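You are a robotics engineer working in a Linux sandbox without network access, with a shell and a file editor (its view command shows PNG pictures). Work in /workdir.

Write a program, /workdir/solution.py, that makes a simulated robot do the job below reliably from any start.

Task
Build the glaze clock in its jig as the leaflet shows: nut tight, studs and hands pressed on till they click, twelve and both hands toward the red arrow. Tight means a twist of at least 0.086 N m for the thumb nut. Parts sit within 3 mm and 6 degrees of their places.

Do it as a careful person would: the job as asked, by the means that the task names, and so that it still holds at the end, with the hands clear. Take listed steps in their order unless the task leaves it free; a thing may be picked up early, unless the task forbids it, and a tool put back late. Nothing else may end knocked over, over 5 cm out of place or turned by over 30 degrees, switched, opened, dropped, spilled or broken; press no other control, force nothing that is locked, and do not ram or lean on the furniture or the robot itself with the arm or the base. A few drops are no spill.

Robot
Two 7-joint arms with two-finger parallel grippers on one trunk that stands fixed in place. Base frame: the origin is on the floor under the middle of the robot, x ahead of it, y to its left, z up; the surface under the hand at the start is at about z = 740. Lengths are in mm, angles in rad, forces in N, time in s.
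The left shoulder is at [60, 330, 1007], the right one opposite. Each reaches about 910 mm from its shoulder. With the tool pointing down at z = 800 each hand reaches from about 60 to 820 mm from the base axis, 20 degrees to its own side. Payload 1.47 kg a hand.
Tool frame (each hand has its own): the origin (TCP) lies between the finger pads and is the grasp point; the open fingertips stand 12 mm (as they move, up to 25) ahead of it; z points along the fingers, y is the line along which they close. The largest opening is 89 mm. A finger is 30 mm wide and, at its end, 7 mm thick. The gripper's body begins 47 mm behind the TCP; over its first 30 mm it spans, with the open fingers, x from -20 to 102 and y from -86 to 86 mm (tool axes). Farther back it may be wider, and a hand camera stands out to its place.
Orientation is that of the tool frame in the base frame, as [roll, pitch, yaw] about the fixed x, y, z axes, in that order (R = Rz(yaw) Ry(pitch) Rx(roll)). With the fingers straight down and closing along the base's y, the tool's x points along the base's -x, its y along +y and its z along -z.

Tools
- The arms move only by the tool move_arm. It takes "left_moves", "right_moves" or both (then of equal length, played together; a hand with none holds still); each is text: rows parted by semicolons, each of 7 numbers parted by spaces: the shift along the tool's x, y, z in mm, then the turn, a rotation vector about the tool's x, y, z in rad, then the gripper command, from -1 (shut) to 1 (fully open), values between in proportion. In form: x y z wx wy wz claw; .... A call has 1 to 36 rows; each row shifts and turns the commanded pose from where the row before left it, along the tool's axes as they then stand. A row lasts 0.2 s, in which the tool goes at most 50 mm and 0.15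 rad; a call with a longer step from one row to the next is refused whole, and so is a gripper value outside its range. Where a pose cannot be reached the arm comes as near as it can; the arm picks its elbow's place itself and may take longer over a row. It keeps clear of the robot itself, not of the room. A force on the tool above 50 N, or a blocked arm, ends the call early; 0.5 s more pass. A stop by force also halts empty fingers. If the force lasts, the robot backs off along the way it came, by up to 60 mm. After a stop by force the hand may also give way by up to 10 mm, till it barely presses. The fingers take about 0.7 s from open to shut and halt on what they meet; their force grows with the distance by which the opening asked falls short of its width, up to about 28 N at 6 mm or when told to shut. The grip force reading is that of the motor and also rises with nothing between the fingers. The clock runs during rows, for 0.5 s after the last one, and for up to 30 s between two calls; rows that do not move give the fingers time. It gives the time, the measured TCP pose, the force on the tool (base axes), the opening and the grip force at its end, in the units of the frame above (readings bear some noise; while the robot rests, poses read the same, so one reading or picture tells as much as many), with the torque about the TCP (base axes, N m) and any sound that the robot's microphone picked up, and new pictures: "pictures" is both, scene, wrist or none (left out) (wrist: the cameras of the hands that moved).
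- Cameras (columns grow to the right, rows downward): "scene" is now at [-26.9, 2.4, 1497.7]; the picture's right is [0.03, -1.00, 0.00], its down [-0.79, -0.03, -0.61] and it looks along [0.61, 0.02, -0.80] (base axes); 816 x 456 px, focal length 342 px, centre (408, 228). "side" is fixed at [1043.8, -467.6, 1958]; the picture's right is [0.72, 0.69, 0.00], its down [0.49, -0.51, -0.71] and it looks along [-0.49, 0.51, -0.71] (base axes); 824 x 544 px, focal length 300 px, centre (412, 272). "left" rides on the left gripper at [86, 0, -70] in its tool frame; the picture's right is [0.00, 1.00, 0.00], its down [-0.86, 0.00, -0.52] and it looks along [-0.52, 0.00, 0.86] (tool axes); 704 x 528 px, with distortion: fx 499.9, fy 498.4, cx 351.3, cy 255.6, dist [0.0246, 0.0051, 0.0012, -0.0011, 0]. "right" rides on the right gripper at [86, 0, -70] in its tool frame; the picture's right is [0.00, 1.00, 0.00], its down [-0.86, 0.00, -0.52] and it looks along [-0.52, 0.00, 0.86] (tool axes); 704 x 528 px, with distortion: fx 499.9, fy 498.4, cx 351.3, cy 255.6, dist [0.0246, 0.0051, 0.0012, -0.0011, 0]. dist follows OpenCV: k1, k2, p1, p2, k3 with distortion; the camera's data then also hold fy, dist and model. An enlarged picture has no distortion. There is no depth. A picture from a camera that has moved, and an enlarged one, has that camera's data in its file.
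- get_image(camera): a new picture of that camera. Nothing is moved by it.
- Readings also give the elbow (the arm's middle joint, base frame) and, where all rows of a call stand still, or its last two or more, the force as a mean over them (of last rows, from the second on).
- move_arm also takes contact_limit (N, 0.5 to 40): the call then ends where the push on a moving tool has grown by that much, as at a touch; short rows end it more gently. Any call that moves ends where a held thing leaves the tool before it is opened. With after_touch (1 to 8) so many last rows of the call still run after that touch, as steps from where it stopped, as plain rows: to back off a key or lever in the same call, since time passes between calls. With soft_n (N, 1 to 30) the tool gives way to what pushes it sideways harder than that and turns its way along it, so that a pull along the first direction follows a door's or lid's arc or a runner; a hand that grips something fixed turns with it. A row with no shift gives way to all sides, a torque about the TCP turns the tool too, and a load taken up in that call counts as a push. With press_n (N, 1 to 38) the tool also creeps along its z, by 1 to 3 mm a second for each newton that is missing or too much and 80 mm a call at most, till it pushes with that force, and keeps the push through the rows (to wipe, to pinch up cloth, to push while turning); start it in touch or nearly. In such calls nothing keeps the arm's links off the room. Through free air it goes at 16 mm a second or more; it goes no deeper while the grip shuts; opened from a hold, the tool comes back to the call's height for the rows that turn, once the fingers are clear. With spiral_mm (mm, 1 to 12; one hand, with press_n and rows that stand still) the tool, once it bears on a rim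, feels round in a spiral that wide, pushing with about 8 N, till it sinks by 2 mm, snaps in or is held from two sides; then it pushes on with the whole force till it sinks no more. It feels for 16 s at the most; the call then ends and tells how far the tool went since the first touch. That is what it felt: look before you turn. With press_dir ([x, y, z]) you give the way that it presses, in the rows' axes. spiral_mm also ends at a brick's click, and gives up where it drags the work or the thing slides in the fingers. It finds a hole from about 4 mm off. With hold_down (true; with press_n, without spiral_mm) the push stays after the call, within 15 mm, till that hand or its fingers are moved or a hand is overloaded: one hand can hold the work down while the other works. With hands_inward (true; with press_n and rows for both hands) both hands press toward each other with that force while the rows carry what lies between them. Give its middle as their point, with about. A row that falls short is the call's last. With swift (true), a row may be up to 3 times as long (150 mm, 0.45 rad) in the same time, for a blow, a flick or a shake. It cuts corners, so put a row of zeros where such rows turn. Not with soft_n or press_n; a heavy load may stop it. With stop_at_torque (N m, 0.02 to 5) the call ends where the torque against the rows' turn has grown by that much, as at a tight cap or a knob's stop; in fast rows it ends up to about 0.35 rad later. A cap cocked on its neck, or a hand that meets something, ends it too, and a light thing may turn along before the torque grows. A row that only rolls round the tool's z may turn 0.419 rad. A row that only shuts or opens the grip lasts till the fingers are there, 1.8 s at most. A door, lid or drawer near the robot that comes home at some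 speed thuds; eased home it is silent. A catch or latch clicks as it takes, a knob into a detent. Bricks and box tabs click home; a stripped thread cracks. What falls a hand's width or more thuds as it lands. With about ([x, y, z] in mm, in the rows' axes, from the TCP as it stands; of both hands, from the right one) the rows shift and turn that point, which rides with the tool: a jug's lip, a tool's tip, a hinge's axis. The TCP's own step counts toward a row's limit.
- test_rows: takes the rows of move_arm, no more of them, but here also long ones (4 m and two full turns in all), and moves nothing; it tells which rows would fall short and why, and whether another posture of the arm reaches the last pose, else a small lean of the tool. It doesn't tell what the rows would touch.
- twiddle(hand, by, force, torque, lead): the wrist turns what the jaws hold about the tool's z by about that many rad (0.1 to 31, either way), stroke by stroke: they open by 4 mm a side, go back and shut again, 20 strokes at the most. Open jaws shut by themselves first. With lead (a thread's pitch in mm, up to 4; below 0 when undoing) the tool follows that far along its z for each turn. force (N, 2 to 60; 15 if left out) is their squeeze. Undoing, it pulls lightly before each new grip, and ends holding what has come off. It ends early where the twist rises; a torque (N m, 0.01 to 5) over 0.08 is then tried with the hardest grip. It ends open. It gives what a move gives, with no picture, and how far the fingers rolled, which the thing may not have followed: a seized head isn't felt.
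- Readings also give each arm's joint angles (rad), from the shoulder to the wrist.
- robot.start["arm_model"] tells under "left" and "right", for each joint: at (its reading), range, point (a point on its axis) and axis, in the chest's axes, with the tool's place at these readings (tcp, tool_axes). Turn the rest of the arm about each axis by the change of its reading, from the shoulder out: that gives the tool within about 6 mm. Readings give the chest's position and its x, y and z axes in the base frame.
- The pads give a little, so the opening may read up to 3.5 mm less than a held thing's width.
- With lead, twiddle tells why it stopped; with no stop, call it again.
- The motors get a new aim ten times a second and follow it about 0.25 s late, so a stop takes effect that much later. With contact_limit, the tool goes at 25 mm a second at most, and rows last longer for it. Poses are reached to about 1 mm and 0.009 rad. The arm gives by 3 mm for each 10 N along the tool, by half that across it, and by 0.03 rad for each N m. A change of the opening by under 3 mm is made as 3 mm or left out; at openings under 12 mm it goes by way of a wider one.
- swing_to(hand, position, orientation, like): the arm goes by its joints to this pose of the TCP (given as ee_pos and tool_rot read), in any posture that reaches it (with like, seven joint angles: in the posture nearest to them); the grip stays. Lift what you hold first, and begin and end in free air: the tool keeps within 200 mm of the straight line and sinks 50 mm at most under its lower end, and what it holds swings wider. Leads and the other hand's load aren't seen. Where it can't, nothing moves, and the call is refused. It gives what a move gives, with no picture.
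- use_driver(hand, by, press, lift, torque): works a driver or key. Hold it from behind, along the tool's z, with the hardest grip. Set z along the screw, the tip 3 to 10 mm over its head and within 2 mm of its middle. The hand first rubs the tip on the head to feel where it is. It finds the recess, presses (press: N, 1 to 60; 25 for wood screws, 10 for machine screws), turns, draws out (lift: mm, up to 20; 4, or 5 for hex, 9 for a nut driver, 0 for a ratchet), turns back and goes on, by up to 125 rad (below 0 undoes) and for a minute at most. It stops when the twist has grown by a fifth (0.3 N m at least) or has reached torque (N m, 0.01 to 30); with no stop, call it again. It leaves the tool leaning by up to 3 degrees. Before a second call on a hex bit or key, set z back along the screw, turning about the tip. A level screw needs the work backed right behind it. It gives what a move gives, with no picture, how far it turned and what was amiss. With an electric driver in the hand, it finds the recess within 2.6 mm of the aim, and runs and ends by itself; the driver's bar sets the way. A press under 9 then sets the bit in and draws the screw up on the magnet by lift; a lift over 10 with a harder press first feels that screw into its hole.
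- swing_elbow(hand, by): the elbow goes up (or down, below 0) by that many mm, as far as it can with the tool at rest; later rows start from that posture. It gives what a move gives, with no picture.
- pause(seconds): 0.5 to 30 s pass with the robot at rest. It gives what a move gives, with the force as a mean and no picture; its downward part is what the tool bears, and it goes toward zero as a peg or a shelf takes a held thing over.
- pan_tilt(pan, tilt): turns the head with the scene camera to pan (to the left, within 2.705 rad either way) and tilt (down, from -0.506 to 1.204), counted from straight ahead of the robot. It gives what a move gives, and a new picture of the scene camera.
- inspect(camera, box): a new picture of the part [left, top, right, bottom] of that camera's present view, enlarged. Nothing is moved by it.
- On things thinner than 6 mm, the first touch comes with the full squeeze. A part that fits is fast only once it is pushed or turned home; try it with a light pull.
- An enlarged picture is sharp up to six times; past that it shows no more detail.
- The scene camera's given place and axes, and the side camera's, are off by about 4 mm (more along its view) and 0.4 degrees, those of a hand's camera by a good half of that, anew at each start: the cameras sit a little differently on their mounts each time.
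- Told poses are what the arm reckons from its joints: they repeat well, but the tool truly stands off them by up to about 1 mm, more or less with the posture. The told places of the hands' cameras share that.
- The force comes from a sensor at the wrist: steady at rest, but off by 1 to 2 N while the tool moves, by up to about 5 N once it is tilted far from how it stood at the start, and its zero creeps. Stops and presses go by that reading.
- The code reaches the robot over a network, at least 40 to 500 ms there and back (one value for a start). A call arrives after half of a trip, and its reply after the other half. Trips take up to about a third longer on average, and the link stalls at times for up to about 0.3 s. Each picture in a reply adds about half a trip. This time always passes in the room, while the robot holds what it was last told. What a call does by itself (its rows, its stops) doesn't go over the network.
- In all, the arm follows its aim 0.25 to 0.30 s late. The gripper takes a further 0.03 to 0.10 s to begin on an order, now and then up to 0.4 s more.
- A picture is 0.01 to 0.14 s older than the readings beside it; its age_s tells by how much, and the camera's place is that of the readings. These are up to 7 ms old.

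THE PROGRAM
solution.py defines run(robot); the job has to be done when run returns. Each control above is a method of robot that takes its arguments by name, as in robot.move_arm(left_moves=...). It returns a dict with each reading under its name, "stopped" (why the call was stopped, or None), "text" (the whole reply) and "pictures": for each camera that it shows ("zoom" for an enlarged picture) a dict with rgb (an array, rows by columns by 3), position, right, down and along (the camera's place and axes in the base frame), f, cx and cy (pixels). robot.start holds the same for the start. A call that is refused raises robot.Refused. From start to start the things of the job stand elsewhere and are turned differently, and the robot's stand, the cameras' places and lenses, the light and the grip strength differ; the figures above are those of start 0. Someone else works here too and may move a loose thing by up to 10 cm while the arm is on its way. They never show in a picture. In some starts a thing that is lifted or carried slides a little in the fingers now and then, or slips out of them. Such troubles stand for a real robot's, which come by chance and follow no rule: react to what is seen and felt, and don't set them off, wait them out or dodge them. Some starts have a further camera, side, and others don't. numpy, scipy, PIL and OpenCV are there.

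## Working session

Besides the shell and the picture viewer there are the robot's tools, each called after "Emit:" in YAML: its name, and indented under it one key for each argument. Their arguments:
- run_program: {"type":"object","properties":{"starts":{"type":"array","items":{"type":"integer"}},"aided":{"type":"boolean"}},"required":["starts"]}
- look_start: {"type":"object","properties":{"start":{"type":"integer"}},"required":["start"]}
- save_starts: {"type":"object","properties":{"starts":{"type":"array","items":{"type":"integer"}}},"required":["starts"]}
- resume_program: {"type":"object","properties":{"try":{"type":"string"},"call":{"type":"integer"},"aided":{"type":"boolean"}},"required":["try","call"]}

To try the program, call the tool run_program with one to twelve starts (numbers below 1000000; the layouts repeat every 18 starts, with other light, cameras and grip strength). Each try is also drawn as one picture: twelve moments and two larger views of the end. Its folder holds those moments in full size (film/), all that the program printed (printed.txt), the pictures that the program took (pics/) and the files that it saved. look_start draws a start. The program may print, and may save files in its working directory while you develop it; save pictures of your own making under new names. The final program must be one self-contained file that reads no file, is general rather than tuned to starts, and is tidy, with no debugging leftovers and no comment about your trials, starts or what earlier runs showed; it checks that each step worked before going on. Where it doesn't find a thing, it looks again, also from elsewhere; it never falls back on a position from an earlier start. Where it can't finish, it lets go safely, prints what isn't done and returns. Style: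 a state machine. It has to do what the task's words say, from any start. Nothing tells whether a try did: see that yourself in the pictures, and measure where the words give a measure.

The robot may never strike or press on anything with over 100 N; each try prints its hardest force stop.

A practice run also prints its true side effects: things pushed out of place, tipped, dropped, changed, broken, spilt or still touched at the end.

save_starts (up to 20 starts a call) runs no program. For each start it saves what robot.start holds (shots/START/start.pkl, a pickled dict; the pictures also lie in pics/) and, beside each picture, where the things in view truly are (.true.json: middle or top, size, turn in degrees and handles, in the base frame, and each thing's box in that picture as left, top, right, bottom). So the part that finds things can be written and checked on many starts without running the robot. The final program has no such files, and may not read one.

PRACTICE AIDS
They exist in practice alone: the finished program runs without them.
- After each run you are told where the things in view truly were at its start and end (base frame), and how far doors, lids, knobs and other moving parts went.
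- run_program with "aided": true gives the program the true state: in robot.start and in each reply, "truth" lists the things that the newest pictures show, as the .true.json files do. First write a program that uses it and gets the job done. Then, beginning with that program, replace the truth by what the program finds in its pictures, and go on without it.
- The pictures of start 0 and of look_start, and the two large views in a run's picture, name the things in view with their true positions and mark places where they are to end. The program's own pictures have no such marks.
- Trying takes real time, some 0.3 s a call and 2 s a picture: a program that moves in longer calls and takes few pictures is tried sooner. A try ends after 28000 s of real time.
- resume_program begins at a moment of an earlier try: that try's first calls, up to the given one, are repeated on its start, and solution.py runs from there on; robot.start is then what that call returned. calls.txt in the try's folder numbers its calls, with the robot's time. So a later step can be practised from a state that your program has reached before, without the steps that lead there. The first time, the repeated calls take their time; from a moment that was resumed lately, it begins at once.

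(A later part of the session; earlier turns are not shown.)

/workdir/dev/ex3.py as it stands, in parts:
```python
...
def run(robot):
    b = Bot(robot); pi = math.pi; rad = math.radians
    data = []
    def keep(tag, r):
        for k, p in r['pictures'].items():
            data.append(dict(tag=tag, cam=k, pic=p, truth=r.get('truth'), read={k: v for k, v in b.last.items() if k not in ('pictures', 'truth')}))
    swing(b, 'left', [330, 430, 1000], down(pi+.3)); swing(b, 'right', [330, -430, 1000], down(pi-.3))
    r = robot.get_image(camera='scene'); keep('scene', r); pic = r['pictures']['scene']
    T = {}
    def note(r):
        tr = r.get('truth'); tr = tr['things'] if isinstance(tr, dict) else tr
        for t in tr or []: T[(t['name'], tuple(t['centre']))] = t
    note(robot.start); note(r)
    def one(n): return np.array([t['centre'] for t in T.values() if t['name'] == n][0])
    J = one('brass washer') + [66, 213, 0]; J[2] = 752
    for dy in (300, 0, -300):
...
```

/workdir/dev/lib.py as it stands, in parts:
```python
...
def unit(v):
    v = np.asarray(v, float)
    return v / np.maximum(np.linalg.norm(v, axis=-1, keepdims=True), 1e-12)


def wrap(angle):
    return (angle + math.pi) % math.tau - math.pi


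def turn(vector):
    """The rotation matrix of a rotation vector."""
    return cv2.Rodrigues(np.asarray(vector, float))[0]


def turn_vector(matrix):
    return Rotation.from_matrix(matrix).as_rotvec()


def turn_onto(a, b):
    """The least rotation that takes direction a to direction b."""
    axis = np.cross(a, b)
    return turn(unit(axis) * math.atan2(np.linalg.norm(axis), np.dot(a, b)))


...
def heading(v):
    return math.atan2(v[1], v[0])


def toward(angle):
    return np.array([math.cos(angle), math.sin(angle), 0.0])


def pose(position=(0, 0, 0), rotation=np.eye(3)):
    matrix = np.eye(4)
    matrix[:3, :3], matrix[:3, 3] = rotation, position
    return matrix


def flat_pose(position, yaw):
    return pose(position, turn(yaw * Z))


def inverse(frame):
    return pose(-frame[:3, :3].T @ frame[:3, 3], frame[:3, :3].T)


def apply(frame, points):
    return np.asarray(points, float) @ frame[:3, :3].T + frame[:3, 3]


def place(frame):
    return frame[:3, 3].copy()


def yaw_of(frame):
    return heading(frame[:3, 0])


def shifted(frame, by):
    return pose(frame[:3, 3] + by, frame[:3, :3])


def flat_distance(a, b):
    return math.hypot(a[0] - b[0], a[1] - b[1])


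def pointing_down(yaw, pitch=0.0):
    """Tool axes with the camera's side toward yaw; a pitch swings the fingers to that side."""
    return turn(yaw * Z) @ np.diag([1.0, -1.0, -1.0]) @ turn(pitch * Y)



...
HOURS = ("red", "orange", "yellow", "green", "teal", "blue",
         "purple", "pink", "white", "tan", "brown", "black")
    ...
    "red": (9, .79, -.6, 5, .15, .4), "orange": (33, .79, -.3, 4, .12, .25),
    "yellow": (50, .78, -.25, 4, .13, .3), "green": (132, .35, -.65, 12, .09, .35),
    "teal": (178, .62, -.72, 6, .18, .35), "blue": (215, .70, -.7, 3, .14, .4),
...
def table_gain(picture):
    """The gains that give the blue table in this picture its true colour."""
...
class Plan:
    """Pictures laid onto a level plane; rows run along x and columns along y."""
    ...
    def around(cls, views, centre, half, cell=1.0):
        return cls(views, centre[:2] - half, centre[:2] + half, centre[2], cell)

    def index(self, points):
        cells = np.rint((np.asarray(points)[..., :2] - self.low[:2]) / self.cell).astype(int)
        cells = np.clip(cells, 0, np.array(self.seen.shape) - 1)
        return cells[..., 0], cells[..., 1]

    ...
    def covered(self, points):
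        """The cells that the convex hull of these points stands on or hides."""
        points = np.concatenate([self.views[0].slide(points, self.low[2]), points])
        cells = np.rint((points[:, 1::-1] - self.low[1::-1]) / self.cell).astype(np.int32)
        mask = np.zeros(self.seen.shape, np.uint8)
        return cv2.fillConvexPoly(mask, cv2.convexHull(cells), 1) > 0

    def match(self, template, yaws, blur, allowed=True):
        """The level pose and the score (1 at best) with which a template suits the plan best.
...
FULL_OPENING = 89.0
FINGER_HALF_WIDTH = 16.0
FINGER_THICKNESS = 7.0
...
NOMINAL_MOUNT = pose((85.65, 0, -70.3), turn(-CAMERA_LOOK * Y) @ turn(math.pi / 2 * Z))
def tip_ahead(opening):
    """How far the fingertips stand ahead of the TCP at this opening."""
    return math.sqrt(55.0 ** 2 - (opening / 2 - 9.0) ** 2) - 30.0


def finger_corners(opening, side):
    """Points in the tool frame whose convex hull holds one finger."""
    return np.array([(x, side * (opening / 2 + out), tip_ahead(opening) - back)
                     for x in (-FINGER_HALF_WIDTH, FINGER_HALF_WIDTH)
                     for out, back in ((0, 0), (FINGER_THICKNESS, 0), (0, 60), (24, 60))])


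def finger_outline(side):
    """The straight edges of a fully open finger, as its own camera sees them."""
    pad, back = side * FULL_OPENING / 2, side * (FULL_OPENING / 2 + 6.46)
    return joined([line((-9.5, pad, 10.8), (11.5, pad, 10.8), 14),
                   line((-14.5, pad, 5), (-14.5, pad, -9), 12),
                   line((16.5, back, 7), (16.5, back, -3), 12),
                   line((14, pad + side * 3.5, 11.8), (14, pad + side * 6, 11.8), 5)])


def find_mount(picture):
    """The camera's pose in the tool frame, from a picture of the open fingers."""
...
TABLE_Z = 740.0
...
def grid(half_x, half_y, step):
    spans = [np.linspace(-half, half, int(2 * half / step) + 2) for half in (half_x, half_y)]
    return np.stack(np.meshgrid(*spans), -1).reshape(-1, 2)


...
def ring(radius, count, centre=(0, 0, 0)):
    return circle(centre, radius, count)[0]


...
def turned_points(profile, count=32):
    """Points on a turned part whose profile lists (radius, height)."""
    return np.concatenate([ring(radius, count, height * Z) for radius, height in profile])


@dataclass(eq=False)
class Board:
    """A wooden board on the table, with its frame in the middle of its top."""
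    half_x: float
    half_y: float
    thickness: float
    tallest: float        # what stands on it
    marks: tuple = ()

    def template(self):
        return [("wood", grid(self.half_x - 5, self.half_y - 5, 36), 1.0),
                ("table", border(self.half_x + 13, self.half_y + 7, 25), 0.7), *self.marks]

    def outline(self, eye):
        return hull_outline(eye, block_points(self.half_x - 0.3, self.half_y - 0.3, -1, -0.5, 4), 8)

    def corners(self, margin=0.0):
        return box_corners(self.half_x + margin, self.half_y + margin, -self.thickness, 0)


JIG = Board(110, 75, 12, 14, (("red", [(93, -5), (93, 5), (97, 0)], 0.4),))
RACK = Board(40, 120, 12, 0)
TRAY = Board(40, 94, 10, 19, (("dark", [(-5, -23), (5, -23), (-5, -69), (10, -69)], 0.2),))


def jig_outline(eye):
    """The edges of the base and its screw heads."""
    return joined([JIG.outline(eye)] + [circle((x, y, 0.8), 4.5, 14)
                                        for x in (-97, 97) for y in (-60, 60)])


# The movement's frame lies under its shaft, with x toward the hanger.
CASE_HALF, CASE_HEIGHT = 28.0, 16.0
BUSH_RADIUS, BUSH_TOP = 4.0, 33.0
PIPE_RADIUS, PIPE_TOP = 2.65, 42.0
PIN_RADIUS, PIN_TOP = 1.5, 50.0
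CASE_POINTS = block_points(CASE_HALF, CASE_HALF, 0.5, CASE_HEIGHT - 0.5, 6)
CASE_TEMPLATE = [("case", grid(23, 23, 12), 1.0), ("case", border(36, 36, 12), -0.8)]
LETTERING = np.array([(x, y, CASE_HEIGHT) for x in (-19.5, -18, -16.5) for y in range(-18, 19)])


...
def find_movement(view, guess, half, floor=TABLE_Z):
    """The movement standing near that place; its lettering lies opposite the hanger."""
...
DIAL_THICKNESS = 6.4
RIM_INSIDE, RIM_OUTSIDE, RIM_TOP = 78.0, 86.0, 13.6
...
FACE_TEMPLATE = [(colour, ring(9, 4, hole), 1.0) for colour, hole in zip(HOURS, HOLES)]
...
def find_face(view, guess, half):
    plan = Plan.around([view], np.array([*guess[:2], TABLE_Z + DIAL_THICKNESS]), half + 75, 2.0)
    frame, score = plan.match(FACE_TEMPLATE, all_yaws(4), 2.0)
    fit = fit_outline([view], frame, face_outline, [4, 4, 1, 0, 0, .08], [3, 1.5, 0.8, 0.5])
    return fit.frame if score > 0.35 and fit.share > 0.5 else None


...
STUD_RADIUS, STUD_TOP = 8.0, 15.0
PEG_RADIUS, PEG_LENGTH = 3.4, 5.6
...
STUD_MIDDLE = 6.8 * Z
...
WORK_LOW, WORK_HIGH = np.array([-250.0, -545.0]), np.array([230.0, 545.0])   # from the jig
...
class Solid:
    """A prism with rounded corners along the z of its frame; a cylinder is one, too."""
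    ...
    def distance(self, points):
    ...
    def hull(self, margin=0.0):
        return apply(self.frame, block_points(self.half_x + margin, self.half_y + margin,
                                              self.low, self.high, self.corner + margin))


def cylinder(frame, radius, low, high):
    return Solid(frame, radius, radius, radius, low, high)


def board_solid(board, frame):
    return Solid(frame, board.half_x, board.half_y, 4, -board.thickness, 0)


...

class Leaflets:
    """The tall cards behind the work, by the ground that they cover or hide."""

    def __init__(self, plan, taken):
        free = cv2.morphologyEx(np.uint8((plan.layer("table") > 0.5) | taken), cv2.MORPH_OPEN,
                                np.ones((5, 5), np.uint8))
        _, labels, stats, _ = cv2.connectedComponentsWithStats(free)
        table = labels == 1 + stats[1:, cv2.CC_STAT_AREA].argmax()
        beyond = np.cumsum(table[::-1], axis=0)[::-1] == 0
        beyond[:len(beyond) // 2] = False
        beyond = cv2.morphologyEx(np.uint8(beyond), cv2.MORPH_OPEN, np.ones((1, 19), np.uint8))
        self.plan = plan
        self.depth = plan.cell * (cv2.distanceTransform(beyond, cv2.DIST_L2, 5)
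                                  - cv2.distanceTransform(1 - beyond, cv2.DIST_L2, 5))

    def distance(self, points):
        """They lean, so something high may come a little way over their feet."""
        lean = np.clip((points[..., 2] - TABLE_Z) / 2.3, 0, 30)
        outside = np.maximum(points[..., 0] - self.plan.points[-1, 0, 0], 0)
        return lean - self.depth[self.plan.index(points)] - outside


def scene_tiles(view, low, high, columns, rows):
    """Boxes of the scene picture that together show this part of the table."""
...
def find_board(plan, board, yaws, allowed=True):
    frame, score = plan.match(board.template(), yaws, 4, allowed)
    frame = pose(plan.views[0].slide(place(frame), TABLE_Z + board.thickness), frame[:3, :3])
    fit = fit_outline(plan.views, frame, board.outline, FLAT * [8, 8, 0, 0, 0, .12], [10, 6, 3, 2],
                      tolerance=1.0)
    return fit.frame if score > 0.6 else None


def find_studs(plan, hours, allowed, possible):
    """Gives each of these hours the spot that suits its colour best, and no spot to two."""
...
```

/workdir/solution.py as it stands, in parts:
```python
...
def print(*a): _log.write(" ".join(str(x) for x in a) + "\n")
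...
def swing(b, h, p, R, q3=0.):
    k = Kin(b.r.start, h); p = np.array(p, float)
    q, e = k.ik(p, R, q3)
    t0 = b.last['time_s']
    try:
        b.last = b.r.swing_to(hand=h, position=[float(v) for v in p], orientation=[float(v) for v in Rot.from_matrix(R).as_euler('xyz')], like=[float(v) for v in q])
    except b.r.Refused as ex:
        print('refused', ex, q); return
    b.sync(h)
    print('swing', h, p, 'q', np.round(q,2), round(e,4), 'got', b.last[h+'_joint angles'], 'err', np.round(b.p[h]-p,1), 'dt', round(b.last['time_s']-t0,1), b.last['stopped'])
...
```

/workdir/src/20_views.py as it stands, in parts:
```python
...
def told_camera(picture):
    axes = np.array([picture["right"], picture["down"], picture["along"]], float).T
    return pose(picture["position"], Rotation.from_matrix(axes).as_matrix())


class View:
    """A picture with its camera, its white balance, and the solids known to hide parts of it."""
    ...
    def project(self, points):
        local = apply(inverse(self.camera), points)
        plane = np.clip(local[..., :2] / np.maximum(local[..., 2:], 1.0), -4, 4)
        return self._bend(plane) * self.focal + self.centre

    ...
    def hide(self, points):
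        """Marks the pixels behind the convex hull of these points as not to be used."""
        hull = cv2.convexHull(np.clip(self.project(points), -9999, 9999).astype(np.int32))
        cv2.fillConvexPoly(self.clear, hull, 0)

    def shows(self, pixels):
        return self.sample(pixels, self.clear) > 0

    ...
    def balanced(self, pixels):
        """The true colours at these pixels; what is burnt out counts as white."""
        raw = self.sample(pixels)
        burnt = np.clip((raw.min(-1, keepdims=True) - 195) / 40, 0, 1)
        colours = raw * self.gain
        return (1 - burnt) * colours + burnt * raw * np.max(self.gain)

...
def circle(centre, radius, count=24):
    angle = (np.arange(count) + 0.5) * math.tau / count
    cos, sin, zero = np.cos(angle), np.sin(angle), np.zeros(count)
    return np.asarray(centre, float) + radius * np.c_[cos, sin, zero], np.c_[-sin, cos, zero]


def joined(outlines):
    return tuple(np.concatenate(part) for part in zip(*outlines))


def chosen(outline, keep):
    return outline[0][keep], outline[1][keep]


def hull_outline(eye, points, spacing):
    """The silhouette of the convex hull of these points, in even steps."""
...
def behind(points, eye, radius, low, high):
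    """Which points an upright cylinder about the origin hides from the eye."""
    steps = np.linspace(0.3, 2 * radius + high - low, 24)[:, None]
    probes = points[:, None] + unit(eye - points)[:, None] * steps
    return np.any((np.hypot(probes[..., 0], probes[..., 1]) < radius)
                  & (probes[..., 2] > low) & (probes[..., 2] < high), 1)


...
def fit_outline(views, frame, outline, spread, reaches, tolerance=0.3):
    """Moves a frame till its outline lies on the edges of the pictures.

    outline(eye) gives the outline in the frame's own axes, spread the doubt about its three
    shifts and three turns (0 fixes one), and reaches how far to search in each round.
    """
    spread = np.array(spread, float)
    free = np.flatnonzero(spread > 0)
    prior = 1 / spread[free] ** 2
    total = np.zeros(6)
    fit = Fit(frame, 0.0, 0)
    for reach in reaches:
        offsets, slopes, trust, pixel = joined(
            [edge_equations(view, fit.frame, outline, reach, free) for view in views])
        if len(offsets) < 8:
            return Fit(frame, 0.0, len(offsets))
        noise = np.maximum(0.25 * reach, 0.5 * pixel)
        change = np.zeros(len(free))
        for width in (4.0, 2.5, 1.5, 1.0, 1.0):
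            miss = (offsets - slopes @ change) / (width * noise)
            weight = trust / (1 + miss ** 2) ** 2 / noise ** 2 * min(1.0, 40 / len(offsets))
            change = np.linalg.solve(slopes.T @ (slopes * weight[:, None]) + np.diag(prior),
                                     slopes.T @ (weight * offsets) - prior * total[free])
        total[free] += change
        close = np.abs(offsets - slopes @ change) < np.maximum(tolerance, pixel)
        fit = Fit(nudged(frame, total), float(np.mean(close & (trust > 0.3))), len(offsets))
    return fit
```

```bash
cd /workdir
python - <<'E'
s=open('src/25_colours.py').read()
s=s.replace('"green": (132, .35, -.65, 12, .09, .35)','"green": (130, .34, -.65, 20, .11, .35)')
open('src/25_colours.py','w').write(s)
s=open('src/20_views.py').read()
s=s.replace("keepdims=True) - 195) / 40","keepdims=True) - 212) / 30")
open('src/20_views.py','w').write(s)
s=open('src/30_calibration.py').read()
s=s.replace('''def finger_outline(side):''','''def hand_points(opening, fine=True):
    """Points on the fingers, the gripper's body, its camera and the wrist, in the tool frame."""
    tip, inner = tip_ahead(opening), opening / 2
    across = np.linspace(-FINGER_HALF_WIDTH, FINGER_HALF_WIDTH, 9 if fine else 3)
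    points = [(x, side * (inner + out), tip) for side in (-1, 1) for x in across
              for out in (0, FINGER_THICKNESS / 2, FINGER_THICKNESS)]
    points += [(x, side * (inner + out), tip - back) for side in (-1, 1) for x in across[::2]
               for back in ((4, 8, 13, 20, 30, 45) if fine else (45,))
               for out in (0, FINGER_THICKNESS + 0.2 * back)]
    points += [(x, side * (inner + 42), z) for side in (-1, 1) for x in (-20, 20) for z in (-47, -80)]
    points += [(x, y, z) for x in (70, 103) for y in (-22, 22) for z in (-47, -90)]
    points += [(-70, y, z) for y in (-20, 20) for z in (-85, -150)]
    points += [55 * toward(yaw) + z * Z for yaw in np.arange(8) * math.tau / 8
               for z in (-77, -170, -280)]
    return np.array(points)


def finger_outline(side):''')
open('src/30_calibration.py','w').write(s)

s=open('src/40_parts.py').read()
s+='''
@dataclass(eq=False)
class Fitting:
    """A part that goes onto the shaft; its frame lies under its hub, with x along a blade."""
    name: str
    paint: str
    radius: float
    height: float
    hole: float           # radius of the hole in its top
    slot: float           # its place along the tray
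    tips: float           # height of the fingertips over its underside when it is held
    blade: tuple = ()     # (distance from the hub's middle, half width)

    def points(self):
        return turned_points([(self.radius, 0), (self.radius, self.height)])

    def blade_points(self):
        return np.array([(x, side * half, BLADE_HEIGHT) for x, half in self.blade
                         for side in (-1, 1)])

    def outline(self, eye):
        parts = [hull_outline(eye, self.points(), 1.2)]
        if self.hole:
            parts.append(circle(self.height * Z, self.hole, 14))
        if self.blade:
            parts[0] = chosen(parts[0], (parts[0][0][:, 0] < 0) | (np.abs(parts[0][0][:, 1]) > 3))
            blade = hull_outline(eye, self.blade_points(), 1.5)
            parts.append(chosen(blade, (blade[0][:, 0] > self.radius + 2)
                                & ~behind(blade[0], eye, self.radius + 1, 0, self.height)))
        return joined(parts)

    def template(self):
        own = "dark" if self.blade else self.paint
        parts = [(self.paint, ring(0.72 * self.radius, 8), 1.0),
                 (self.paint, ring(self.radius + 4, 12), -0.8)]
        if self.blade:
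            along = np.linspace(14, self.blade[-1][0] - 8, 5)
            parts += [(own, [(x, 0) for x in along], 1.0),
                      (own, [(x, y) for x in along for y in (-9, 9)], -0.8)]
        return parts


BLADE_HEIGHT = 2.5
POST_HEIGHT = 8.0
WASHER = Fitting("washer", "brass", 12.0, 2.0, 0, 69, -2.2)
NUT = Fitting("nut", "brass", 9.6, 8.0, 4.2, 23, 1.0)
HOUR_HAND = Fitting("hour hand", "dark", 6.5, 8.0, 0, -23, 1.5, ((4, 2), (23, 4.5), (34, 0)))
MINUTE_HAND = Fitting("minute hand", "brass", 6.5, 10.0, 0, -69, 1.5, ((4, 1.7), (35, 3), (50, 0)))
FITTINGS = (WASHER, NUT, HOUR_HAND, MINUTE_HAND)


def on_tray(fitting, tray):
    return tray @ pose((-20, fitting.slot, POST_HEIGHT))

'''
open('src/40_parts.py','w').write(s)

s=open('src/50_bench.py').read()
a=s.index('def board_solid'); b=s.index('class Leaflets')
s=s[:a]+'''def solids_of(thing, frame):
    """A thing is a Board, a Fitting, "movement", "face", or the colour of a stud."""
    if isinstance(thing, Board):
        solids = [Solid(frame, thing.half_x, thing.half_y, 4, -thing.thickness, 0)]
        if thing is JIG:
            solids.append(Solid(frame, 57, 57, 7, 0, 15))
        if thing is TRAY:
            solids += [cylinder(on_tray(part, frame), 6, -POST_HEIGHT, 0) for part in FITTINGS]
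        return solids
    if isinstance(thing, Fitting):
        solids = [cylinder(frame, thing.radius, 0, thing.height)]
        if thing.blade:
            half = thing.blade[-1][0] / 2
            solids.append(Solid(frame @ pose(half * X), half, 4, 4, 1, BLADE_HEIGHT + 0.5))
        return solids
    if thing == "movement":
        return [Solid(frame, CASE_HALF, CASE_HALF, 6, 0, CASE_HEIGHT),
                Solid(frame @ pose(37 * X), 9, 10, 0, 0, 3),
                cylinder(frame, BUSH_RADIUS, 0, PIN_TOP)]
    if thing == "face":
        return [cylinder(frame, RIM_OUTSIDE, -DIAL_THICKNESS, RIM_TOP)]
    return [cylinder(frame, STUD_RADIUS, 0, STUD_TOP - 1),
            cylinder(frame, PEG_RADIUS, -PEG_LENGTH, 0)]


'''+s[b:]
s+='''
class Bench:
    """The last known frame of every thing, and the room that they leave."""

    def __init__(self):
        self.frames = {}
        self.leaflets = None

    def __getitem__(self, thing):
        return self.frames[thing]

    def __setitem__(self, thing, frame):
        self.frames[thing] = frame

    def clearance(self, points, without=()):
        """The distance of each point from the nearest thing, the table itself aside."""
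        room = np.full(points.shape[:-1], 60.0)
        flat = points.reshape(-1, 3)
        low, high = flat.min(0), flat.max(0)
        for thing, frame in self.frames.items():
            if thing in without:
                continue
            for solid in solids_of(thing, frame):
                outside = np.maximum(np.maximum(low - place(frame), place(frame) - high), 0)
                if np.linalg.norm(outside) < math.hypot(solid.half_x, solid.half_y) + 80:
                    room = np.minimum(room, solid.distance(points))
        return room if self.leaflets is None else np.minimum(room, self.leaflets.distance(points))

    def cover(self, plan, things, margin=1.0):
        """The cells of a plan that these things stand on or hide."""
        taken = np.zeros(plan.seen.shape, bool)
        for thing in things:
            for solid in solids_of(thing, self[thing]) if thing in self.frames else ():
                taken |= plan.covered(solid.hull(margin))
        return taken

'''
open('src/50_bench.py','w').write(s)
E
cat > src/60_arm.py <<'E'

# --------------------------------------------------------------------------
# One arm
# --------------------------------------------------------------------------

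ROWS_IN_A_CALL = 36
FAST, CAREFUL, FEELING = 46.0, 20.0, 3.0          # mm in a row
SHUT = 0.0


class Setback(Exception):
    """A step did not work out; it may work when it is tried again."""


class Chain:
    """The arm's joints, to know what it reaches with its elbow up."""

    def __init__(self, start, side):
        model, chest = start["arm_model"][side], np.array(start["chest axes"]).T
        self.angles, self.limits = np.array(model["at"]), np.array(model["range"])
        self.points = np.array(model["point"]) @ chest.T + start["chest position"]
        self.axes = unit(np.array(model["axis"]) @ chest.T)
        self.tool = pose(chest @ model["tcp"] + start["chest position"],
                         Rotation.from_matrix(chest @ np.array(model["tool_axes"]).T).as_matrix())
        self.shoulder = self.points[0]

    def forward(self, angles):
        frame, points, axes = np.eye(4), [], []
        for point, axis, change in zip(self.points, self.axes, angles - self.angles):
            points.append(apply(frame, point))
            axes.append(frame[:3, :3] @ axis)
            rotation = turn(axis * change)
            frame = frame @ pose(point - rotation @ point, rotation)
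        return frame @ self.tool, np.array(points), np.array(axes)

    def solve(self, target):
        """The joint angles for a pose of the tool, or None."""
        wrist = place(target) - 200 * target[:3, 2] - self.shoulder
        if np.linalg.norm(wrist) > 800:
            return None
        angles = np.array([np.sign(self.axes[0, 2]) * heading(wrist), 0.4, 0, 1.7, 0, 1.3, 0])
        tool, _, axes = self.forward(angles)
        left = tool[:3, :3].T @ target[:3, :3]
        angles[6] = (math.atan2(left[1, 0] - left[0, 1], left[0, 0] + left[1, 1])
                     * np.sign(axes[6] @ tool[:3, 2]))
        free = [0, 1, 3, 4, 5, 6]
        for _ in range(40):
            tool, points, axes = self.forward(angles)
            error = np.r_[(place(target) - place(tool)) / 300,
                          turn_vector(target[:3, :3] @ tool[:3, :3].T)]
            if np.abs(error).max() < 3e-4:
                angles[6] = wrap(angles[6])
                within = (angles > self.limits[:, 0] + 0.12) & (angles < self.limits[:, 1] - 0.12)
                return angles if within.all() else None
            rates = np.r_[np.cross(axes, place(tool) - points).T / 300, axes.T][:, free]
            step = rates.T @ np.linalg.solve(rates @ rates.T + 3e-4 * np.eye(6), error)
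            angles[free] += step * min(1, 0.5 / np.abs(step).max())
        return None


class Arm:
    """Moves one hand, and keeps track of the pose and the opening last asked of it."""

    def __init__(self, robot, readings, side):
        self.robot, self.readings, self.side = robot, readings, side
        self.sign = 1 if side == "left" else -1
        self.chain = Chain(robot.start, side)
        self.aim, self.opening = self.tool, self.width
        self.told_mount = inverse(self.tool) @ told_camera(robot.start["pictures"][side])
        self.mount, self.mount_share, self.gain = self.told_mount, 0.0, None

    @property
    def tool(self):
        return pose(self.readings[self.side + "_ee_pos"],
                    Rotation.from_euler("xyz", self.readings[self.side + "_tool_rot"]).as_matrix())

    @property
    def width(self):
        return float(self.readings[self.side + "_width"])

    def call(self, control, **arguments):
        try:
            reply = getattr(self.robot, control)(**arguments)
        except self.robot.Refused as refusal:
            raise Setback(f"{control} was refused: {refusal}") from refusal
        self.readings.update(reply)
        return reply

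    def reaches(self, target, spare=8.0):
        outward = toward(heading(place(target) - self.chain.shoulder))
        return self.chain.solve(shifted(target, spare * outward)) is not None

    def facing(self, point):
        """The yaw of the tool there that leaves the wrist in the middle of its range."""
        return heading(point - self.chain.shoulder)

    def posture(self, frame):
        """A tool's lean from straight down, and its roll away from the middle of the range."""
        lean = turn_onto(-Z, frame[:3, 2])
        return turn_vector(lean), wrap(heading(lean.T @ frame[:3, 0]) - self.facing(place(frame)))

    def between(self, first, last, step):
        """Poses on the straight way from first to last, one a row; the wrist never winds over."""
        (lean, roll), (end_lean, end_roll) = self.posture(first), self.posture(last)
        near = np.linalg.norm(turn_vector(first[:3, :3].T @ last[:3, :3])) < 0.5
        if near:
            end_roll = roll + wrap(end_roll - roll)
        swing = wrap(self.facing(place(last)) - self.facing(place(first)))
        turning = np.linalg.norm(end_lean - lean) + abs(end_roll - roll + swing)
        count = math.ceil(max(np.linalg.norm(place(last) - place(first)) / step,
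                              turning / (0.14 * min(1.0, step / CAREFUL)), 1e-3))
        yaw = self.facing(place(first)) + roll
        return [pose(place(first) + part * (place(last) - place(first)),
                     turn(lean + part * (end_lean - lean))
                     @ pointing_down(yaw + part * (end_roll - roll + swing)))
                for part in np.arange(1, count + 1) / count]

    def play(self, poses, **options):
        """Runs one row for each pose; gives the reply."""
        for first in range(0, len(poses), ROWS_IN_A_CALL):
            rows = []
            for target in poses[first:first + ROWS_IN_A_CALL]:
                step, self.aim = inverse(self.aim) @ target, target
                numbers = (*place(step), *turn_vector(step[:3, :3]), self.opening / 44.5 - 1)
                rows.append(" ".join(f"{number:.5f}" for number in numbers))
            reply = self.call("move_arm", **{self.side + "_moves": "; ".join(rows)}, **options)
            if reply["stopped"] or "press_n" in options:
                self.aim = self.tool
                break
        return reply

    def move(self, *targets, step=FAST, opening=None):
        """Goes through free air by these poses."""
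        if opening is not None:
            self.opening = opening
        poses = [self.aim]
        for target in targets:
            poses += self.between(poses[-1], target, step)
        reply = self.play(poses[1:])
        for _ in range(3):
            if reply["stopped"]:
                raise Setback(f"the {self.side} arm was {reply['stopped']}")
            miss = inverse(self.aim) @ self.tool
            turned = turn_vector(miss[:3, :3])
            if np.linalg.norm(place(miss)) < 1.6 and np.linalg.norm(turned) < 0.015:
                self.aim = self.aim @ pose(0.4 * place(miss), turn(0.4 * turned))
                return
            reply = self.play([self.aim])
            self.aim = self.tool
            if not reply["stopped"]:
                reply = self.play(self.between(self.aim, targets[-1], CAREFUL))
        self.aim = self.tool
        raise Setback(f"the {self.side} arm fell short of its goal")

    def swing(self, target):
        """Goes by the joints, into the posture with the elbow up."""
        angles = self.chain.solve(target)
        orientation = Rotation.from_matrix(target[:3, :3]).as_euler("xyz")
        self.call("swing_to", hand=self.side, position=place(target).tolist(),
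                  orientation=orientation.tolist(), like=angles.tolist())
        self.aim = target

    def feel_to(self, target, force=5.0):
        """Goes slowly to a pose, or till it touches; tells how far from the pose it ended."""
        self.play(self.between(self.aim, target, FEELING), contact_limit=force)
        return float(np.linalg.norm(place(self.tool) - place(target)))

    def grip(self, opening):
        self.opening = opening
        self.play([self.aim])
        return self.width

    def holds(self, thickness):
        return max(thickness - 4.5, 1.0) < self.width < thickness + 2.5

    def press(self, force, rows=3, spiral=None):
        """Pushes straight down; gives the reply."""
        options = {"press_n": force, "press_dir": (self.aim[:3, :3].T @ -Z).round(4).tolist()}
        if spiral:
            options["spiral_mm"] = spiral
        return self.play([self.aim] * rows, **options)

    def calibrate(self, picture):
        """Learns the camera's true place and its white balance, if the picture shows them."""
        mount, share = find_mount(picture)
        if share > max(self.mount_share, 0.4):
            self.mount, self.mount_share = mount, share
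        gain = table_gain(picture)
        if gain is not None:
            self.gain = gain

    def view(self, calibrating=False):
        """A new picture of the hand's camera."""
        picture = self.call("get_image", camera=self.side)["pictures"][self.side]
        if calibrating:
            self.calibrate(picture)
        tool = told_camera(picture) @ inverse(self.told_mount)
        view = View(picture, tool @ self.mount, 1 / 255 if self.gain is None else self.gain)
        for side in (-1, 1):
            view.hide(apply(tool, finger_corners(self.width, side)))
        return view

E
cat > src/70_crew.py <<'E'

# --------------------------------------------------------------------------
# Both arms at the bench: getting about, and looking
# --------------------------------------------------------------------------

class Crew:
    """The two arms and the head, with what they know of the bench."""

    def __init__(self, robot):
        readings = dict(robot.start)
        self.arms = [Arm(robot, readings, side) for side in ("left", "right")]
        self.bench = Bench()
        self.scene_correction = np.eye(4)

    def other(self, arm):
        return self.arms[1 - self.arms.index(arm)]

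    def nearest_first(self, point):
        return sorted(self.arms, key=lambda arm: flat_distance(point, arm.chain.shoulder))

    @staticmethod
    def parking(arm, height=960.0):
        spot = np.array([300.0, arm.sign * 420.0, height])
        return pose(spot, pointing_down(arm.facing(spot)))

    def route(self, arm, target, load=None, without=()):
        """The lowest way to a pose on which the hand and its load keep clear of things."""
        points = hand_points(arm.opening, fine=False)
        if load is not None:
            points = np.concatenate([points, load])
        best = None
        for back in (0, 50, 110):
            for height in np.arange(790.0, 920.0, 16):
                ends = [pose((end[0, 3] - back, end[1, 3], max(end[2, 3], height)), end[:3, :3])
                        for end in (arm.aim, target)]
                swept = np.array([apply(step, points)
                                  for step in [ends[0]] + arm.between(*ends, CAREFUL)])
                room = min(self.bench.clearance(swept, without).min(),
                           swept[..., 2].min() - TABLE_Z)
                if best is None or room > best[0] + 1:
                    best = room, [shifted(ends[0], back * X), *ends, shifted(ends[1], back * X)]
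                if room > 12:
                    break
            if best[0] > 12:
                break
        stops = []
        for stop in best[1] + [target]:
            if not np.allclose(stop, stops[-1] if stops else arm.aim, atol=1e-3):
                stops.append(stop)
        return stops or [target]

    def step_aside(self, arm):
        if flat_distance(place(arm.aim), place(self.parking(arm))) > 20:
            arm.move(*self.route(arm, self.parking(arm)))

    def travel(self, arm, target, load=None, without=(), step=FAST, opening=None, alone=True):
        if alone:
            self.step_aside(self.other(arm))
        arm.move(*self.route(arm, target, load, without), step=step, opening=opening)

    def lookouts(self, arm, point, distance, rolls):
        """Tool poses from which the camera looks down on a point, the best first."""
        points = hand_points(FULL_OPENING, fine=False)
        for pitch in (0.33, 0.15, 0.55, 0.0):
            for roll in rolls:
                rotation = pointing_down(arm.facing(point) + roll, pitch)
                sight = rotation @ NOMINAL_MOUNT[:3, :3] @ unit([0, -0.1, 1])
                target = pose(point - distance * sight - rotation @ place(NOMINAL_MOUNT), rotation)
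                if self.bench.clearance(apply(target, points)).min() > 10 and arm.reaches(target):
                    yield target

    def look(self, arm, point, distance, rolls=(0, 0.6, -0.6, 1.3, -1.3), calibrating=False):
        target = next(self.lookouts(arm, point, distance, rolls), None)
        if target is None:
            raise Setback(f"the {arm.side} camera cannot be brought over {np.round(point)}")
        self.travel(arm, target, opening=FULL_OPENING)
        return arm.view(calibrating)

    def scene_view(self, box=None, gain=None):
        arm = self.arms[0]
        if box is None:
            picture = arm.call("get_image", camera="scene")["pictures"]["scene"]
        else:
            picture = arm.call("inspect", camera="scene", box=box)["pictures"]["zoom"]
        view = View(picture, self.scene_correction @ told_camera(picture),
                    table_gain(picture) if gain is None else gain)
        for arm in self.arms:
            view.hide(apply(arm.tool, hand_points(arm.width, fine=False)))
        return view

    def clear_the_view(self):
        for arm in self.arms:
            self.travel(arm, self.parking(arm, 1140.0), alone=False)

    def work_area(self, jig):
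        return jig[:2, 3] + WORK_LOW, jig[:2, 3] + WORK_HIGH

    def scene_close_ups(self, overview, jig):
        views = [self.scene_view(box) for box in scene_tiles(overview, *self.work_area(jig), 3, 2)]
        gain = np.median([view.gain for view in views if view.gain is not None], 0)
        for view in views:
            view.gain = gain
        return views

E
cat > src/80_job.py <<'E'

# --------------------------------------------------------------------------
# The job
# --------------------------------------------------------------------------

BOARDS = (JIG, RACK, TRAY)


def upright(frame):
    return flat_pose(place(frame), yaw_of(frame))


def lifted(frame, by):
    return shifted(frame, by * Z)


class Job:
    def __init__(self, robot):
        self.crew = Crew(robot)
        self.bench = self.crew.bench
        self.robot = robot

    def prepare(self):
        for arm in self.crew.arms:
            arm.calibrate(self.robot.start["pictures"][arm.side])
        for arm in self.crew.arms:
            arm.swing(self.crew.parking(arm, 1140.0))
        return "survey"

    def survey(self):
        crew, bench = self.crew, self.bench
        overview = crew.scene_view()
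        jig = find_board(Plan([overview], (200, -700), (1000, 700), TABLE_Z + 12, 5), JIG,
                         all_yaws(15))
        if jig is None:
            raise Setback("the jig is not in view")
        views = crew.scene_close_ups(overview, jig)
        area = crew.work_area(jig)
        plan = Plan(views, *area, TABLE_Z + 10, 4)
        for board in BOARDS:
            frame = find_board(plan, board, all_yaws(10), ~bench.cover(plan, BOARDS, 25))
            if frame is None:
                raise Setback("a board is not in view")
            bench[board] = frame
        self.map_leaflets(views)
        told = dict(bench.frames)
        for board in (TRAY, JIG):
            arm = crew.nearest_first(place(bench[board]))[0]
            view = crew.look(arm, place(bench[board]), 290 if board is JIG else 240, calibrating=True)
            plan = Plan.around([view], place(bench[board]), 160, 2)
            frame, _ = plan.match(board.template(), [yaw_of(bench[board])], 3)
            fit = fit_outline([view], frame, jig_outline if board is JIG else board.outline,
                              [6, 6, 0, 0, 0, .03], [6, 3, 1.5, 0.8], tolerance=0.5)
            note("board", view, fit, jig_outline if board is JIG else board.outline)
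            if fit.share < 0.4:
                raise Setback("a board could not be measured")
            bench[board] = fit.frame

        def both(eye):
            tray = inverse(bench[JIG]) @ bench[TRAY]
            points, directions = TRAY.outline(apply(inverse(tray), eye))
            return joined([JIG.outline(eye), (apply(tray, points), directions @ tray[:3, :3].T)])

        fit = fit_outline(views, told[JIG], both, [6, 6, 6, .007, .007, .007], [6, 4, 2, 1], 0.6)
        correction = bench[JIG] @ inverse(fit.frame)
        crew.scene_correction = correction @ crew.scene_correction
        for view in views:
            view.camera = correction @ view.camera
        bench[RACK] = fit_outline(views, upright(correction @ bench[RACK]), RACK.outline,
                                  [4, 4, 0, 0, 0, .03], [5, 2, 1]).frame
        for fitting in FITTINGS:
            bench[fitting] = on_tray(fitting, bench[TRAY])
        self.take_stock(views)
        self.map_leaflets(views)
        self.placer = crew.nearest_first(place(bench[JIG]) + Y)[0]
        self.picker = crew.other(self.placer)
        return "movement"

    def map_leaflets(self, views):
        plan = Plan(views, *self.crew.work_area(self.bench[JIG]), TABLE_Z + 1, 2)
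        self.bench.leaflets = Leaflets(plan, self.bench.cover(plan, (*BOARDS, "face")))

    def take_stock(self, views):
        bench, area = self.bench, self.crew.work_area(self.bench[JIG])
        plan = Plan(views, *area, TABLE_Z + DIAL_THICKNESS, 3)
        bench["face"], score = plan.match(FACE_TEMPLATE, all_yaws(6), 2.5, ~bench.cover(plan, BOARDS))
        plan = Plan(views, *area, TABLE_Z + CASE_HEIGHT - 2, 3)
        top, score2 = plan.match(CASE_TEMPLATE, all_yaws(10)[:9], 3,
                                ~bench.cover(plan, (*BOARDS, "face")) & (bench.leaflets.distance(plan.points) > 15))
        bench["movement"] = pose((*top[:2, 3], TABLE_Z), top[:3, :3])
        plan = Plan(views, *area, TABLE_Z + STUD_RADIUS, 1.5)
        room = bench.leaflets.distance(plan.points)
        taken = bench.cover(plan, (*BOARDS, *FITTINGS, "face", "movement"))
        for hour, (spot, merit) in find_studs(plan, list(range(12)), ~taken & (room > -15), room > -3).items():
            bench[HOURS[hour]] = pose(spot - STUD_MIDDLE)
            note(f"stud {HOURS[hour]} {np.round(spot)} {merit:.2f}")
        note(f"face {score:.2f} case {score2:.2f}")

    def movement(self):
        crew, bench, arm = self.crew, self.bench, self.placer
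        view = crew.look(arm, place(bench["movement"]) + 10 * Z, 220)
        found = find_movement(view, place(bench["movement"]), 110)
        if found is None:
            raise Setback("the movement is not where it was")
        bench["movement"] = found
        note("movement", view, found, movement_outline)
        seat = bench[JIG]
        grips = [pose((0, 0, CASE_HEIGHT + 3 + tip_ahead(8)), pointing_down(yaw))
                 for yaw in all_yaws(45)]
        grips.sort(key=lambda grip: abs(arm.posture(found @ grip)[1])
                   + 1.5 * abs(arm.posture(seat @ grip)[1]))
        grip = next(g for g in grips if arm.reaches(lifted(found @ g, 40)) and arm.reaches(lifted(seat @ g, 40)))
        crew.travel(arm, lifted(found @ grip, 38), opening=24)
        arm.move(lifted(found @ grip, 8), step=CAREFUL)
        note(f"miss {arm.feel_to(found @ grip)}")
        arm.grip(SHUT)
        held = inverse(arm.tool) @ found
        load = apply(held, CASE_POINTS[::4])
        crew.travel(arm, lifted(seat, 22) @ inverse(held), load, ("movement",), step=CAREFUL)
        view = arm.view()
        fit = fit_outline([view], arm.tool @ held, movement_outline, [2, 2, 1, .03, .03, .08], [4, 2, 1, 0.5])
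        note("held movement", view, fit, movement_outline)
        note(f"held change {np.round(place(inverse(held) @ inverse(arm.tool) @ fit.frame), 2)} {np.round(turn_vector((inverse(held) @ inverse(arm.tool) @ fit.frame)[:3,:3]), 3)}")
        held = inverse(arm.tool) @ fit.frame
        arm.move(lifted(seat, 12) @ inverse(held), step=CAREFUL)
        arm.feel_to(lifted(seat, -2) @ inverse(held))
        note(f"seat miss {np.round(place(inverse(seat) @ arm.tool @ held), 2)}")
        arm.grip(24)
        arm.move(lifted(arm.aim, 45))
        bench["movement"] = seat
        views = []
        for yaw in (0, -1.5):
            crew.travel(arm, pose(place(seat) + 125 * Z, pointing_down(yaw)), opening=FULL_OPENING)
            views.append(arm.view())
        fit = fit_outline(views, seat, movement_outline, [2, 2, 3, 0, 0, .05], [4, 2, 1, 0.5])
        for view in views:
            note("seated movement", view, fit, movement_outline)
        note(f"seated {np.round(place(inverse(seat) @ fit.frame), 2)} {yaw_of(fit.frame):.3f}")
        bench["movement"] = fit.frame
        return "face"

    def face(self):
        crew, bench, arm = self.crew, self.bench, self.placer
        view = crew.look(arm, place(bench["face"]), 260)
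        found = find_face(view, place(bench["face"]), 100)
        if found is None:
            raise Setback("the face is not where it was")
        bench["face"] = found
        note("face", view, found, face_outline)
        seat = flat_pose(place(bench["movement"]) + (CASE_HEIGHT + DIAL_THICKNESS) * Z, yaw_of(bench[JIG]))
        middle = (RIM_INSIDE + RIM_OUTSIDE) / 2
        grips = [pose(middle * toward(at) + (1.5 + tip_ahead(8)) * Z, pointing_down(at + side))
                 for at in all_yaws(15) for side in (math.pi / 2, -math.pi / 2)]
        grips.sort(key=lambda grip: abs(arm.posture(found @ grip)[1]) + abs(arm.posture(seat @ grip)[1]))
        points = hand_points(26)
        grip = next(g for g in grips
                    if bench.clearance(apply(found @ g, points), ("face",)).min() > 5
                    and bench.clearance(apply(seat @ g, points), ("face",)).min() > 5
                    and arm.reaches(lifted(found @ g, 70)) and arm.reaches(lifted(seat @ g, 50)))
        crew.travel(arm, lifted(found @ grip, 22), opening=24)
        note(f"miss {arm.feel_to(found @ grip)}")
        arm.grip(SHUT)
        held = inverse(arm.tool) @ found
        arm.call("pause", seconds=0.5)
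        arm.move(lifted(arm.aim, 15), step=5)
        arm.call("pause", seconds=0.5)
        view = arm.view()
        fit = fit_outline([view], arm.tool @ held, face_outline, [2, 2, 6, .08, .08, .03], [5, 3, 2, 1, 0.5])
        note("held face", view, fit, face_outline)
        note(f"held change {np.round(place(inverse(held) @ inverse(arm.tool) @ fit.frame), 2)} {np.round(turn_vector((inverse(held) @ inverse(arm.tool) @ fit.frame)[:3,:3]), 3)}")
        held = inverse(arm.tool) @ fit.frame
        load = apply(held, ring(RIM_OUTSIDE, 24, -DIAL_THICKNESS * Z))
        load = np.concatenate([load, apply(held, np.c_[grid(56, 56, 8), np.full(len(grid(56, 56, 8)), -DIAL_THICKNESS)])])
        crew.travel(arm, lifted(seat, PIN_TOP - CASE_HEIGHT + 5) @ inverse(held), load, ("face",), step=CAREFUL)
        view = arm.view()
        fit = fit_outline([view], arm.tool @ held, face_outline, [2, 2, 4, .05, .05, .03], [4, 2, 1, 0.5])
        note("held face", view, fit, face_outline)
        note(f"held change {np.round(place(inverse(held) @ inverse(arm.tool) @ fit.frame), 2)} {np.round(turn_vector((inverse(held) @ inverse(arm.tool) @ fit.frame)[:3,:3]), 3)}")
        held = inverse(arm.tool) @ fit.frame
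        arm.move(lifted(seat, PIN_TOP - CASE_HEIGHT + 3) @ inverse(held), step=CAREFUL)
        arm.feel_to(lifted(seat, -2) @ inverse(held), 3)
        miss = place(inverse(seat) @ arm.tool @ held)
        note(f"seat miss {np.round(miss, 2)}")
        if miss[2] > 3:
            arm.press(4, spiral=3)
            note(f"seat miss {np.round(place(inverse(seat) @ arm.tool @ held), 2)}")
            arm.feel_to(lifted(seat, -2) @ inverse(held), 3)
            note(f"seat miss {np.round(place(inverse(seat) @ arm.tool @ held), 2)}")
        arm.grip(22)
        arm.move(lifted(arm.aim, 40))
        bench["face"] = seat
        self.measure_face(arm)
        return "washer"

    def measure_face(self, arm):
        crew, bench = self.crew, self.bench
        view = crew.look(arm, place(bench["face"]), 190)
        fit = fit_outline([view], bench["face"], face_outline, [2, 2, 4, .05, .05, .05], [5, 3, 2, 1, 0.5])
        note("seated face", view, fit, face_outline)
        note(f"face at {np.round(place(fit.frame), 2)} {np.round(turn_vector(fit.frame[:3,:3]), 3)} shaft {np.round(place(bench['movement']), 2)}")
        bench["face"] = upright(fit.frame)

    def fitting_grips(self, fitting, rest, seat):
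        for pitch in (0, 0.1, 0.2, 0.3):
            for arm in (self.placer, self.picker):
                rotation = pointing_down(0, pitch)
                tip = np.array([-10.0 * (pitch > 0), 0, tip_ahead(2 * fitting.radius)])
                grip = pose(fitting.tips * Z - rotation @ tip, rotation)
                ends = []
                for frame in (rest, seat):
                    yaws = [yaw_of(frame)] if fitting.blade else [arm.facing(place(frame)) + roll for roll in (0, .4, -.4, .8, -.8, 1.2, -1.2)]
                    options = [flat_pose(place(frame), yaw) for yaw in yaws]
                    points = hand_points(2 * fitting.radius + 10)
                    ends.append(next((option for option in options
                                      if (frame is seat or self.bench.clearance(apply(option @ grip, points), (fitting,)).min() > 2)
                                      and arm.reaches(lifted(option @ grip, 35)) and arm.reaches(option @ grip)), None))
                if all(end is not None for end in ends):
                    return arm, grip, ends[0], ends[1]
        raise Setback(f"no hand reaches both the {fitting.name} and the shaft")

    def carry_fitting(self, fitting, seat_height):
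        crew, bench = self.crew, self.bench
        seat = flat_pose(place(bench["face"]) + seat_height * Z, yaw_of(bench[JIG]))
        arm, grip, rest, seat = self.fitting_grips(fitting, bench[fitting], seat)
        crew.travel(arm, lifted(rest @ grip, 30), opening=50)
        view = arm.view()
        fit = fit_outline([view], rest, fitting.outline, [3, 3, 0, 0, 0, .1 if fitting.blade else 0], [4, 2, 1, 0.5])
        note(fitting.name, view, fit, fitting.outline)
        note(f"{arm.side} moved by {np.round(place(fit.frame) - place(rest), 2)}")
        rest = fit.frame
        arm.move(lifted(rest @ grip, 12), opening=2 * fitting.radius + 10)
        note(f"miss {arm.feel_to(rest @ grip)}")
        arm.grip(SHUT)
        held = inverse(arm.tool) @ rest
        arm.move(lifted(arm.aim, 14), step=8)
        pin = bench["movement"][2, 3] + PIN_TOP
        crew.travel(arm, lifted(seat, pin + 14 - seat[2, 3]) @ inverse(held), without=(fitting,))
        view = arm.view()
        fit = fit_outline([view], arm.tool @ held, fitting.outline, [1.5, .3, .5, 0, .03, .05 if fitting.blade else 0], [2, 1, 0.5, 0.3])
        note("held " + fitting.name, view, fit, fitting.outline)
        note(f"held change {np.round(place(inverse(held) @ inverse(arm.tool) @ fit.frame), 2)} {np.round(turn_vector((inverse(held) @ inverse(arm.tool) @ fit.frame)[:3,:3]), 3)}")
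        held = inverse(arm.tool) @ fit.frame
        fit = fit_outline([view], bench["face"], face_outline, [2, 2, 2, 0, 0, .05], [3, 2, 1, 0.5])
        note("face from hover", view, fit, face_outline)
        note(f"face shift {np.round(place(fit.frame) - place(bench['face']), 2)}")
        seat = flat_pose(place(fit.frame) + seat_height * Z, yaw_of(seat))
        arm.move(lifted(seat, pin + 3 - seat[2, 3]) @ inverse(held), step=CAREFUL)
        arm.feel_to(lifted(seat, -1) @ inverse(held), 3)
        note(f"seat miss {np.round(place(inverse(seat) @ arm.tool @ held), 2)}")
        bench[fitting] = seat
        return arm, held, seat

    def washer(self):
        arm, held, seat = self.carry_fitting(WASHER, 0)
        if place(inverse(seat) @ arm.tool @ held)[2] > 5:
            arm.press(4, spiral=2)
            note(f"seat miss {np.round(place(inverse(seat) @ arm.tool @ held), 2)}")
        arm.grip(34)
        arm.move(lifted(arm.aim, 40))
        note("after washer", arm.view(), seat, WASHER.outline)
        return "nut"

    def nut(self):
        arm, held, seat = self.carry_fitting(NUT, WASHER.height)
        arm.press(4)
        note(f"seat miss {np.round(place(inverse(seat) @ arm.tool @ held), 2)}")
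        for _ in range(4):
            reply = arm.call("twiddle", hand=arm.side, by=25, force=15, torque=0.13, lead=1.0)
            arm.aim, arm.opening = arm.tool, arm.width
            note(f"seat miss {np.round(place(inverse(seat) @ arm.tool @ held), 2)}")
            note("after twiddle", arm.view(), seat, NUT.outline)
            if "twist" in reply["text"] or reply["stopped"]:
                break
        arm.move(lifted(arm.aim, 40))
        self.measure_face(self.placer)
        return "hour_hand"

    def press_hand(self, fitting, height):
        arm, held, seat = self.carry_fitting(fitting, height)
        for force in (8, 15, 25):
            reply = arm.press(force, rows=4)
            note(f"seat miss {np.round(place(inverse(seat) @ arm.tool @ held), 2)}")
            if "click" in reply["text"]:
                break
        arm.grip(24)
        arm.move(lifted(arm.aim, 40))
        note("after hand", arm.view(), seat, fitting.outline)

    def hour_hand(self):
        self.press_hand(HOUR_HAND, 11)
        return "minute_hand"

    def minute_hand(self):
        self.press_hand(MINUTE_HAND, 20)
        self.measure_face(self.placer)
        return "end"


def run(robot):
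    job = Job(robot)
    state = "prepare"
    while state != "end":
        note("== " + state)
        state = getattr(job, state)()
E
cat > dev/tail.py <<'E'


# ---- development only ----
import traceback, pickle, time as _time
_log = open("log.txt", "w", buffering=1)
_count = [0]
def note(text, view=None, fit=None, outline=None):
    if view is not None:
        frame = fit.frame if isinstance(fit, Fit) else fit
        views = view
        im = view.rgb.copy()
        if frame is not None and outline is not None:
            pts = outline(apply(inverse(frame), place(view.camera)))[0]
            px = view.project(apply(frame, pts))
            for p, ok in zip(px, view.shows(px)):
                cv2.circle(im, (int(p[0]), int(p[1])), 0, (255, 0, 255) if ok else (0, 255, 255), -1)
        _count[0] += 1
        name = "n%03d_%s" % (_count[0], text.replace(" ", "_")[:30])
        cv2.imwrite(name + ".jpg", im[..., ::-1], [cv2.IMWRITE_JPEG_QUALITY, 92])
        with open(name + ".pkl", "wb") as f:
            pickle.dump(dict(png=cv2.imencode(".jpg", view.rgb, [cv2.IMWRITE_JPEG_QUALITY, 98, cv2.IMWRITE_JPEG_SAMPLING_FACTOR, cv2.IMWRITE_JPEG_SAMPLING_FACTOR_444])[1], clear=cv2.imencode(".png", view.clear)[1], camera=view.camera, gain=view.gain, focal=view.focal, centre=view.centre, lens=view.lens, frame=frame), f)
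        text = name + (" share %.2f/%d" % (fit.share, fit.seen) if isinstance(fit, Fit) else "") + (" at %s" % np.round(place(frame), 1) if frame is not None else "")
    _log.write(text + "\n")
_call = Arm.call
_READ = ("time_s", "left_", "right_", "chest", "head pan", "left joints", "right joints", "stops so far")
def _logged(self, control, **a):
    r = _call(self, control, **a)
    if control not in ("get_image", "inspect"):
        s = self.side
        extra = " | ".join(l for l in r["text"].split("\n") if l and not l.startswith(_READ))
        opts = {k: v for k, v in a.items() if not k.endswith("_moves") and k not in ("hand", "position", "orientation", "like", "press_dir")}
        n = a[s + "_moves"].count(";") + 1 if s + "_moves" in a else ""
        _log.write(f"   {r['time_s']:.1f} {s[0]} {control[:4]}{n} {opts or ''} p{r[s + '_ee_pos']} w{r[s + '_width']} F{r[s + '_ft_force']} q3={r[s + '_joint angles'][2]} {extra}\n")
    return r
Arm.call = _logged
_run = run
def run(robot):
    try:
        _run(robot)
    except Exception:
        note(traceback.format_exc()); print("crashed")
E
cat > build.sh <<'E'
#!/bin/bash
# ./build.sh -> dev/lib.py and a logging solution.py; ./build.sh final -> the plain solution.py
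cd /workdir; cat src/[0-9]*.py > dev/lib.py
cat dev/lib.py dev/tail.py $1 > solution.py
python -m py_compile solution.py
E
./build.sh; python -m pyflakes solution.py 2>&1 | head
```

```text
python3.13: No module named pyflakes
```

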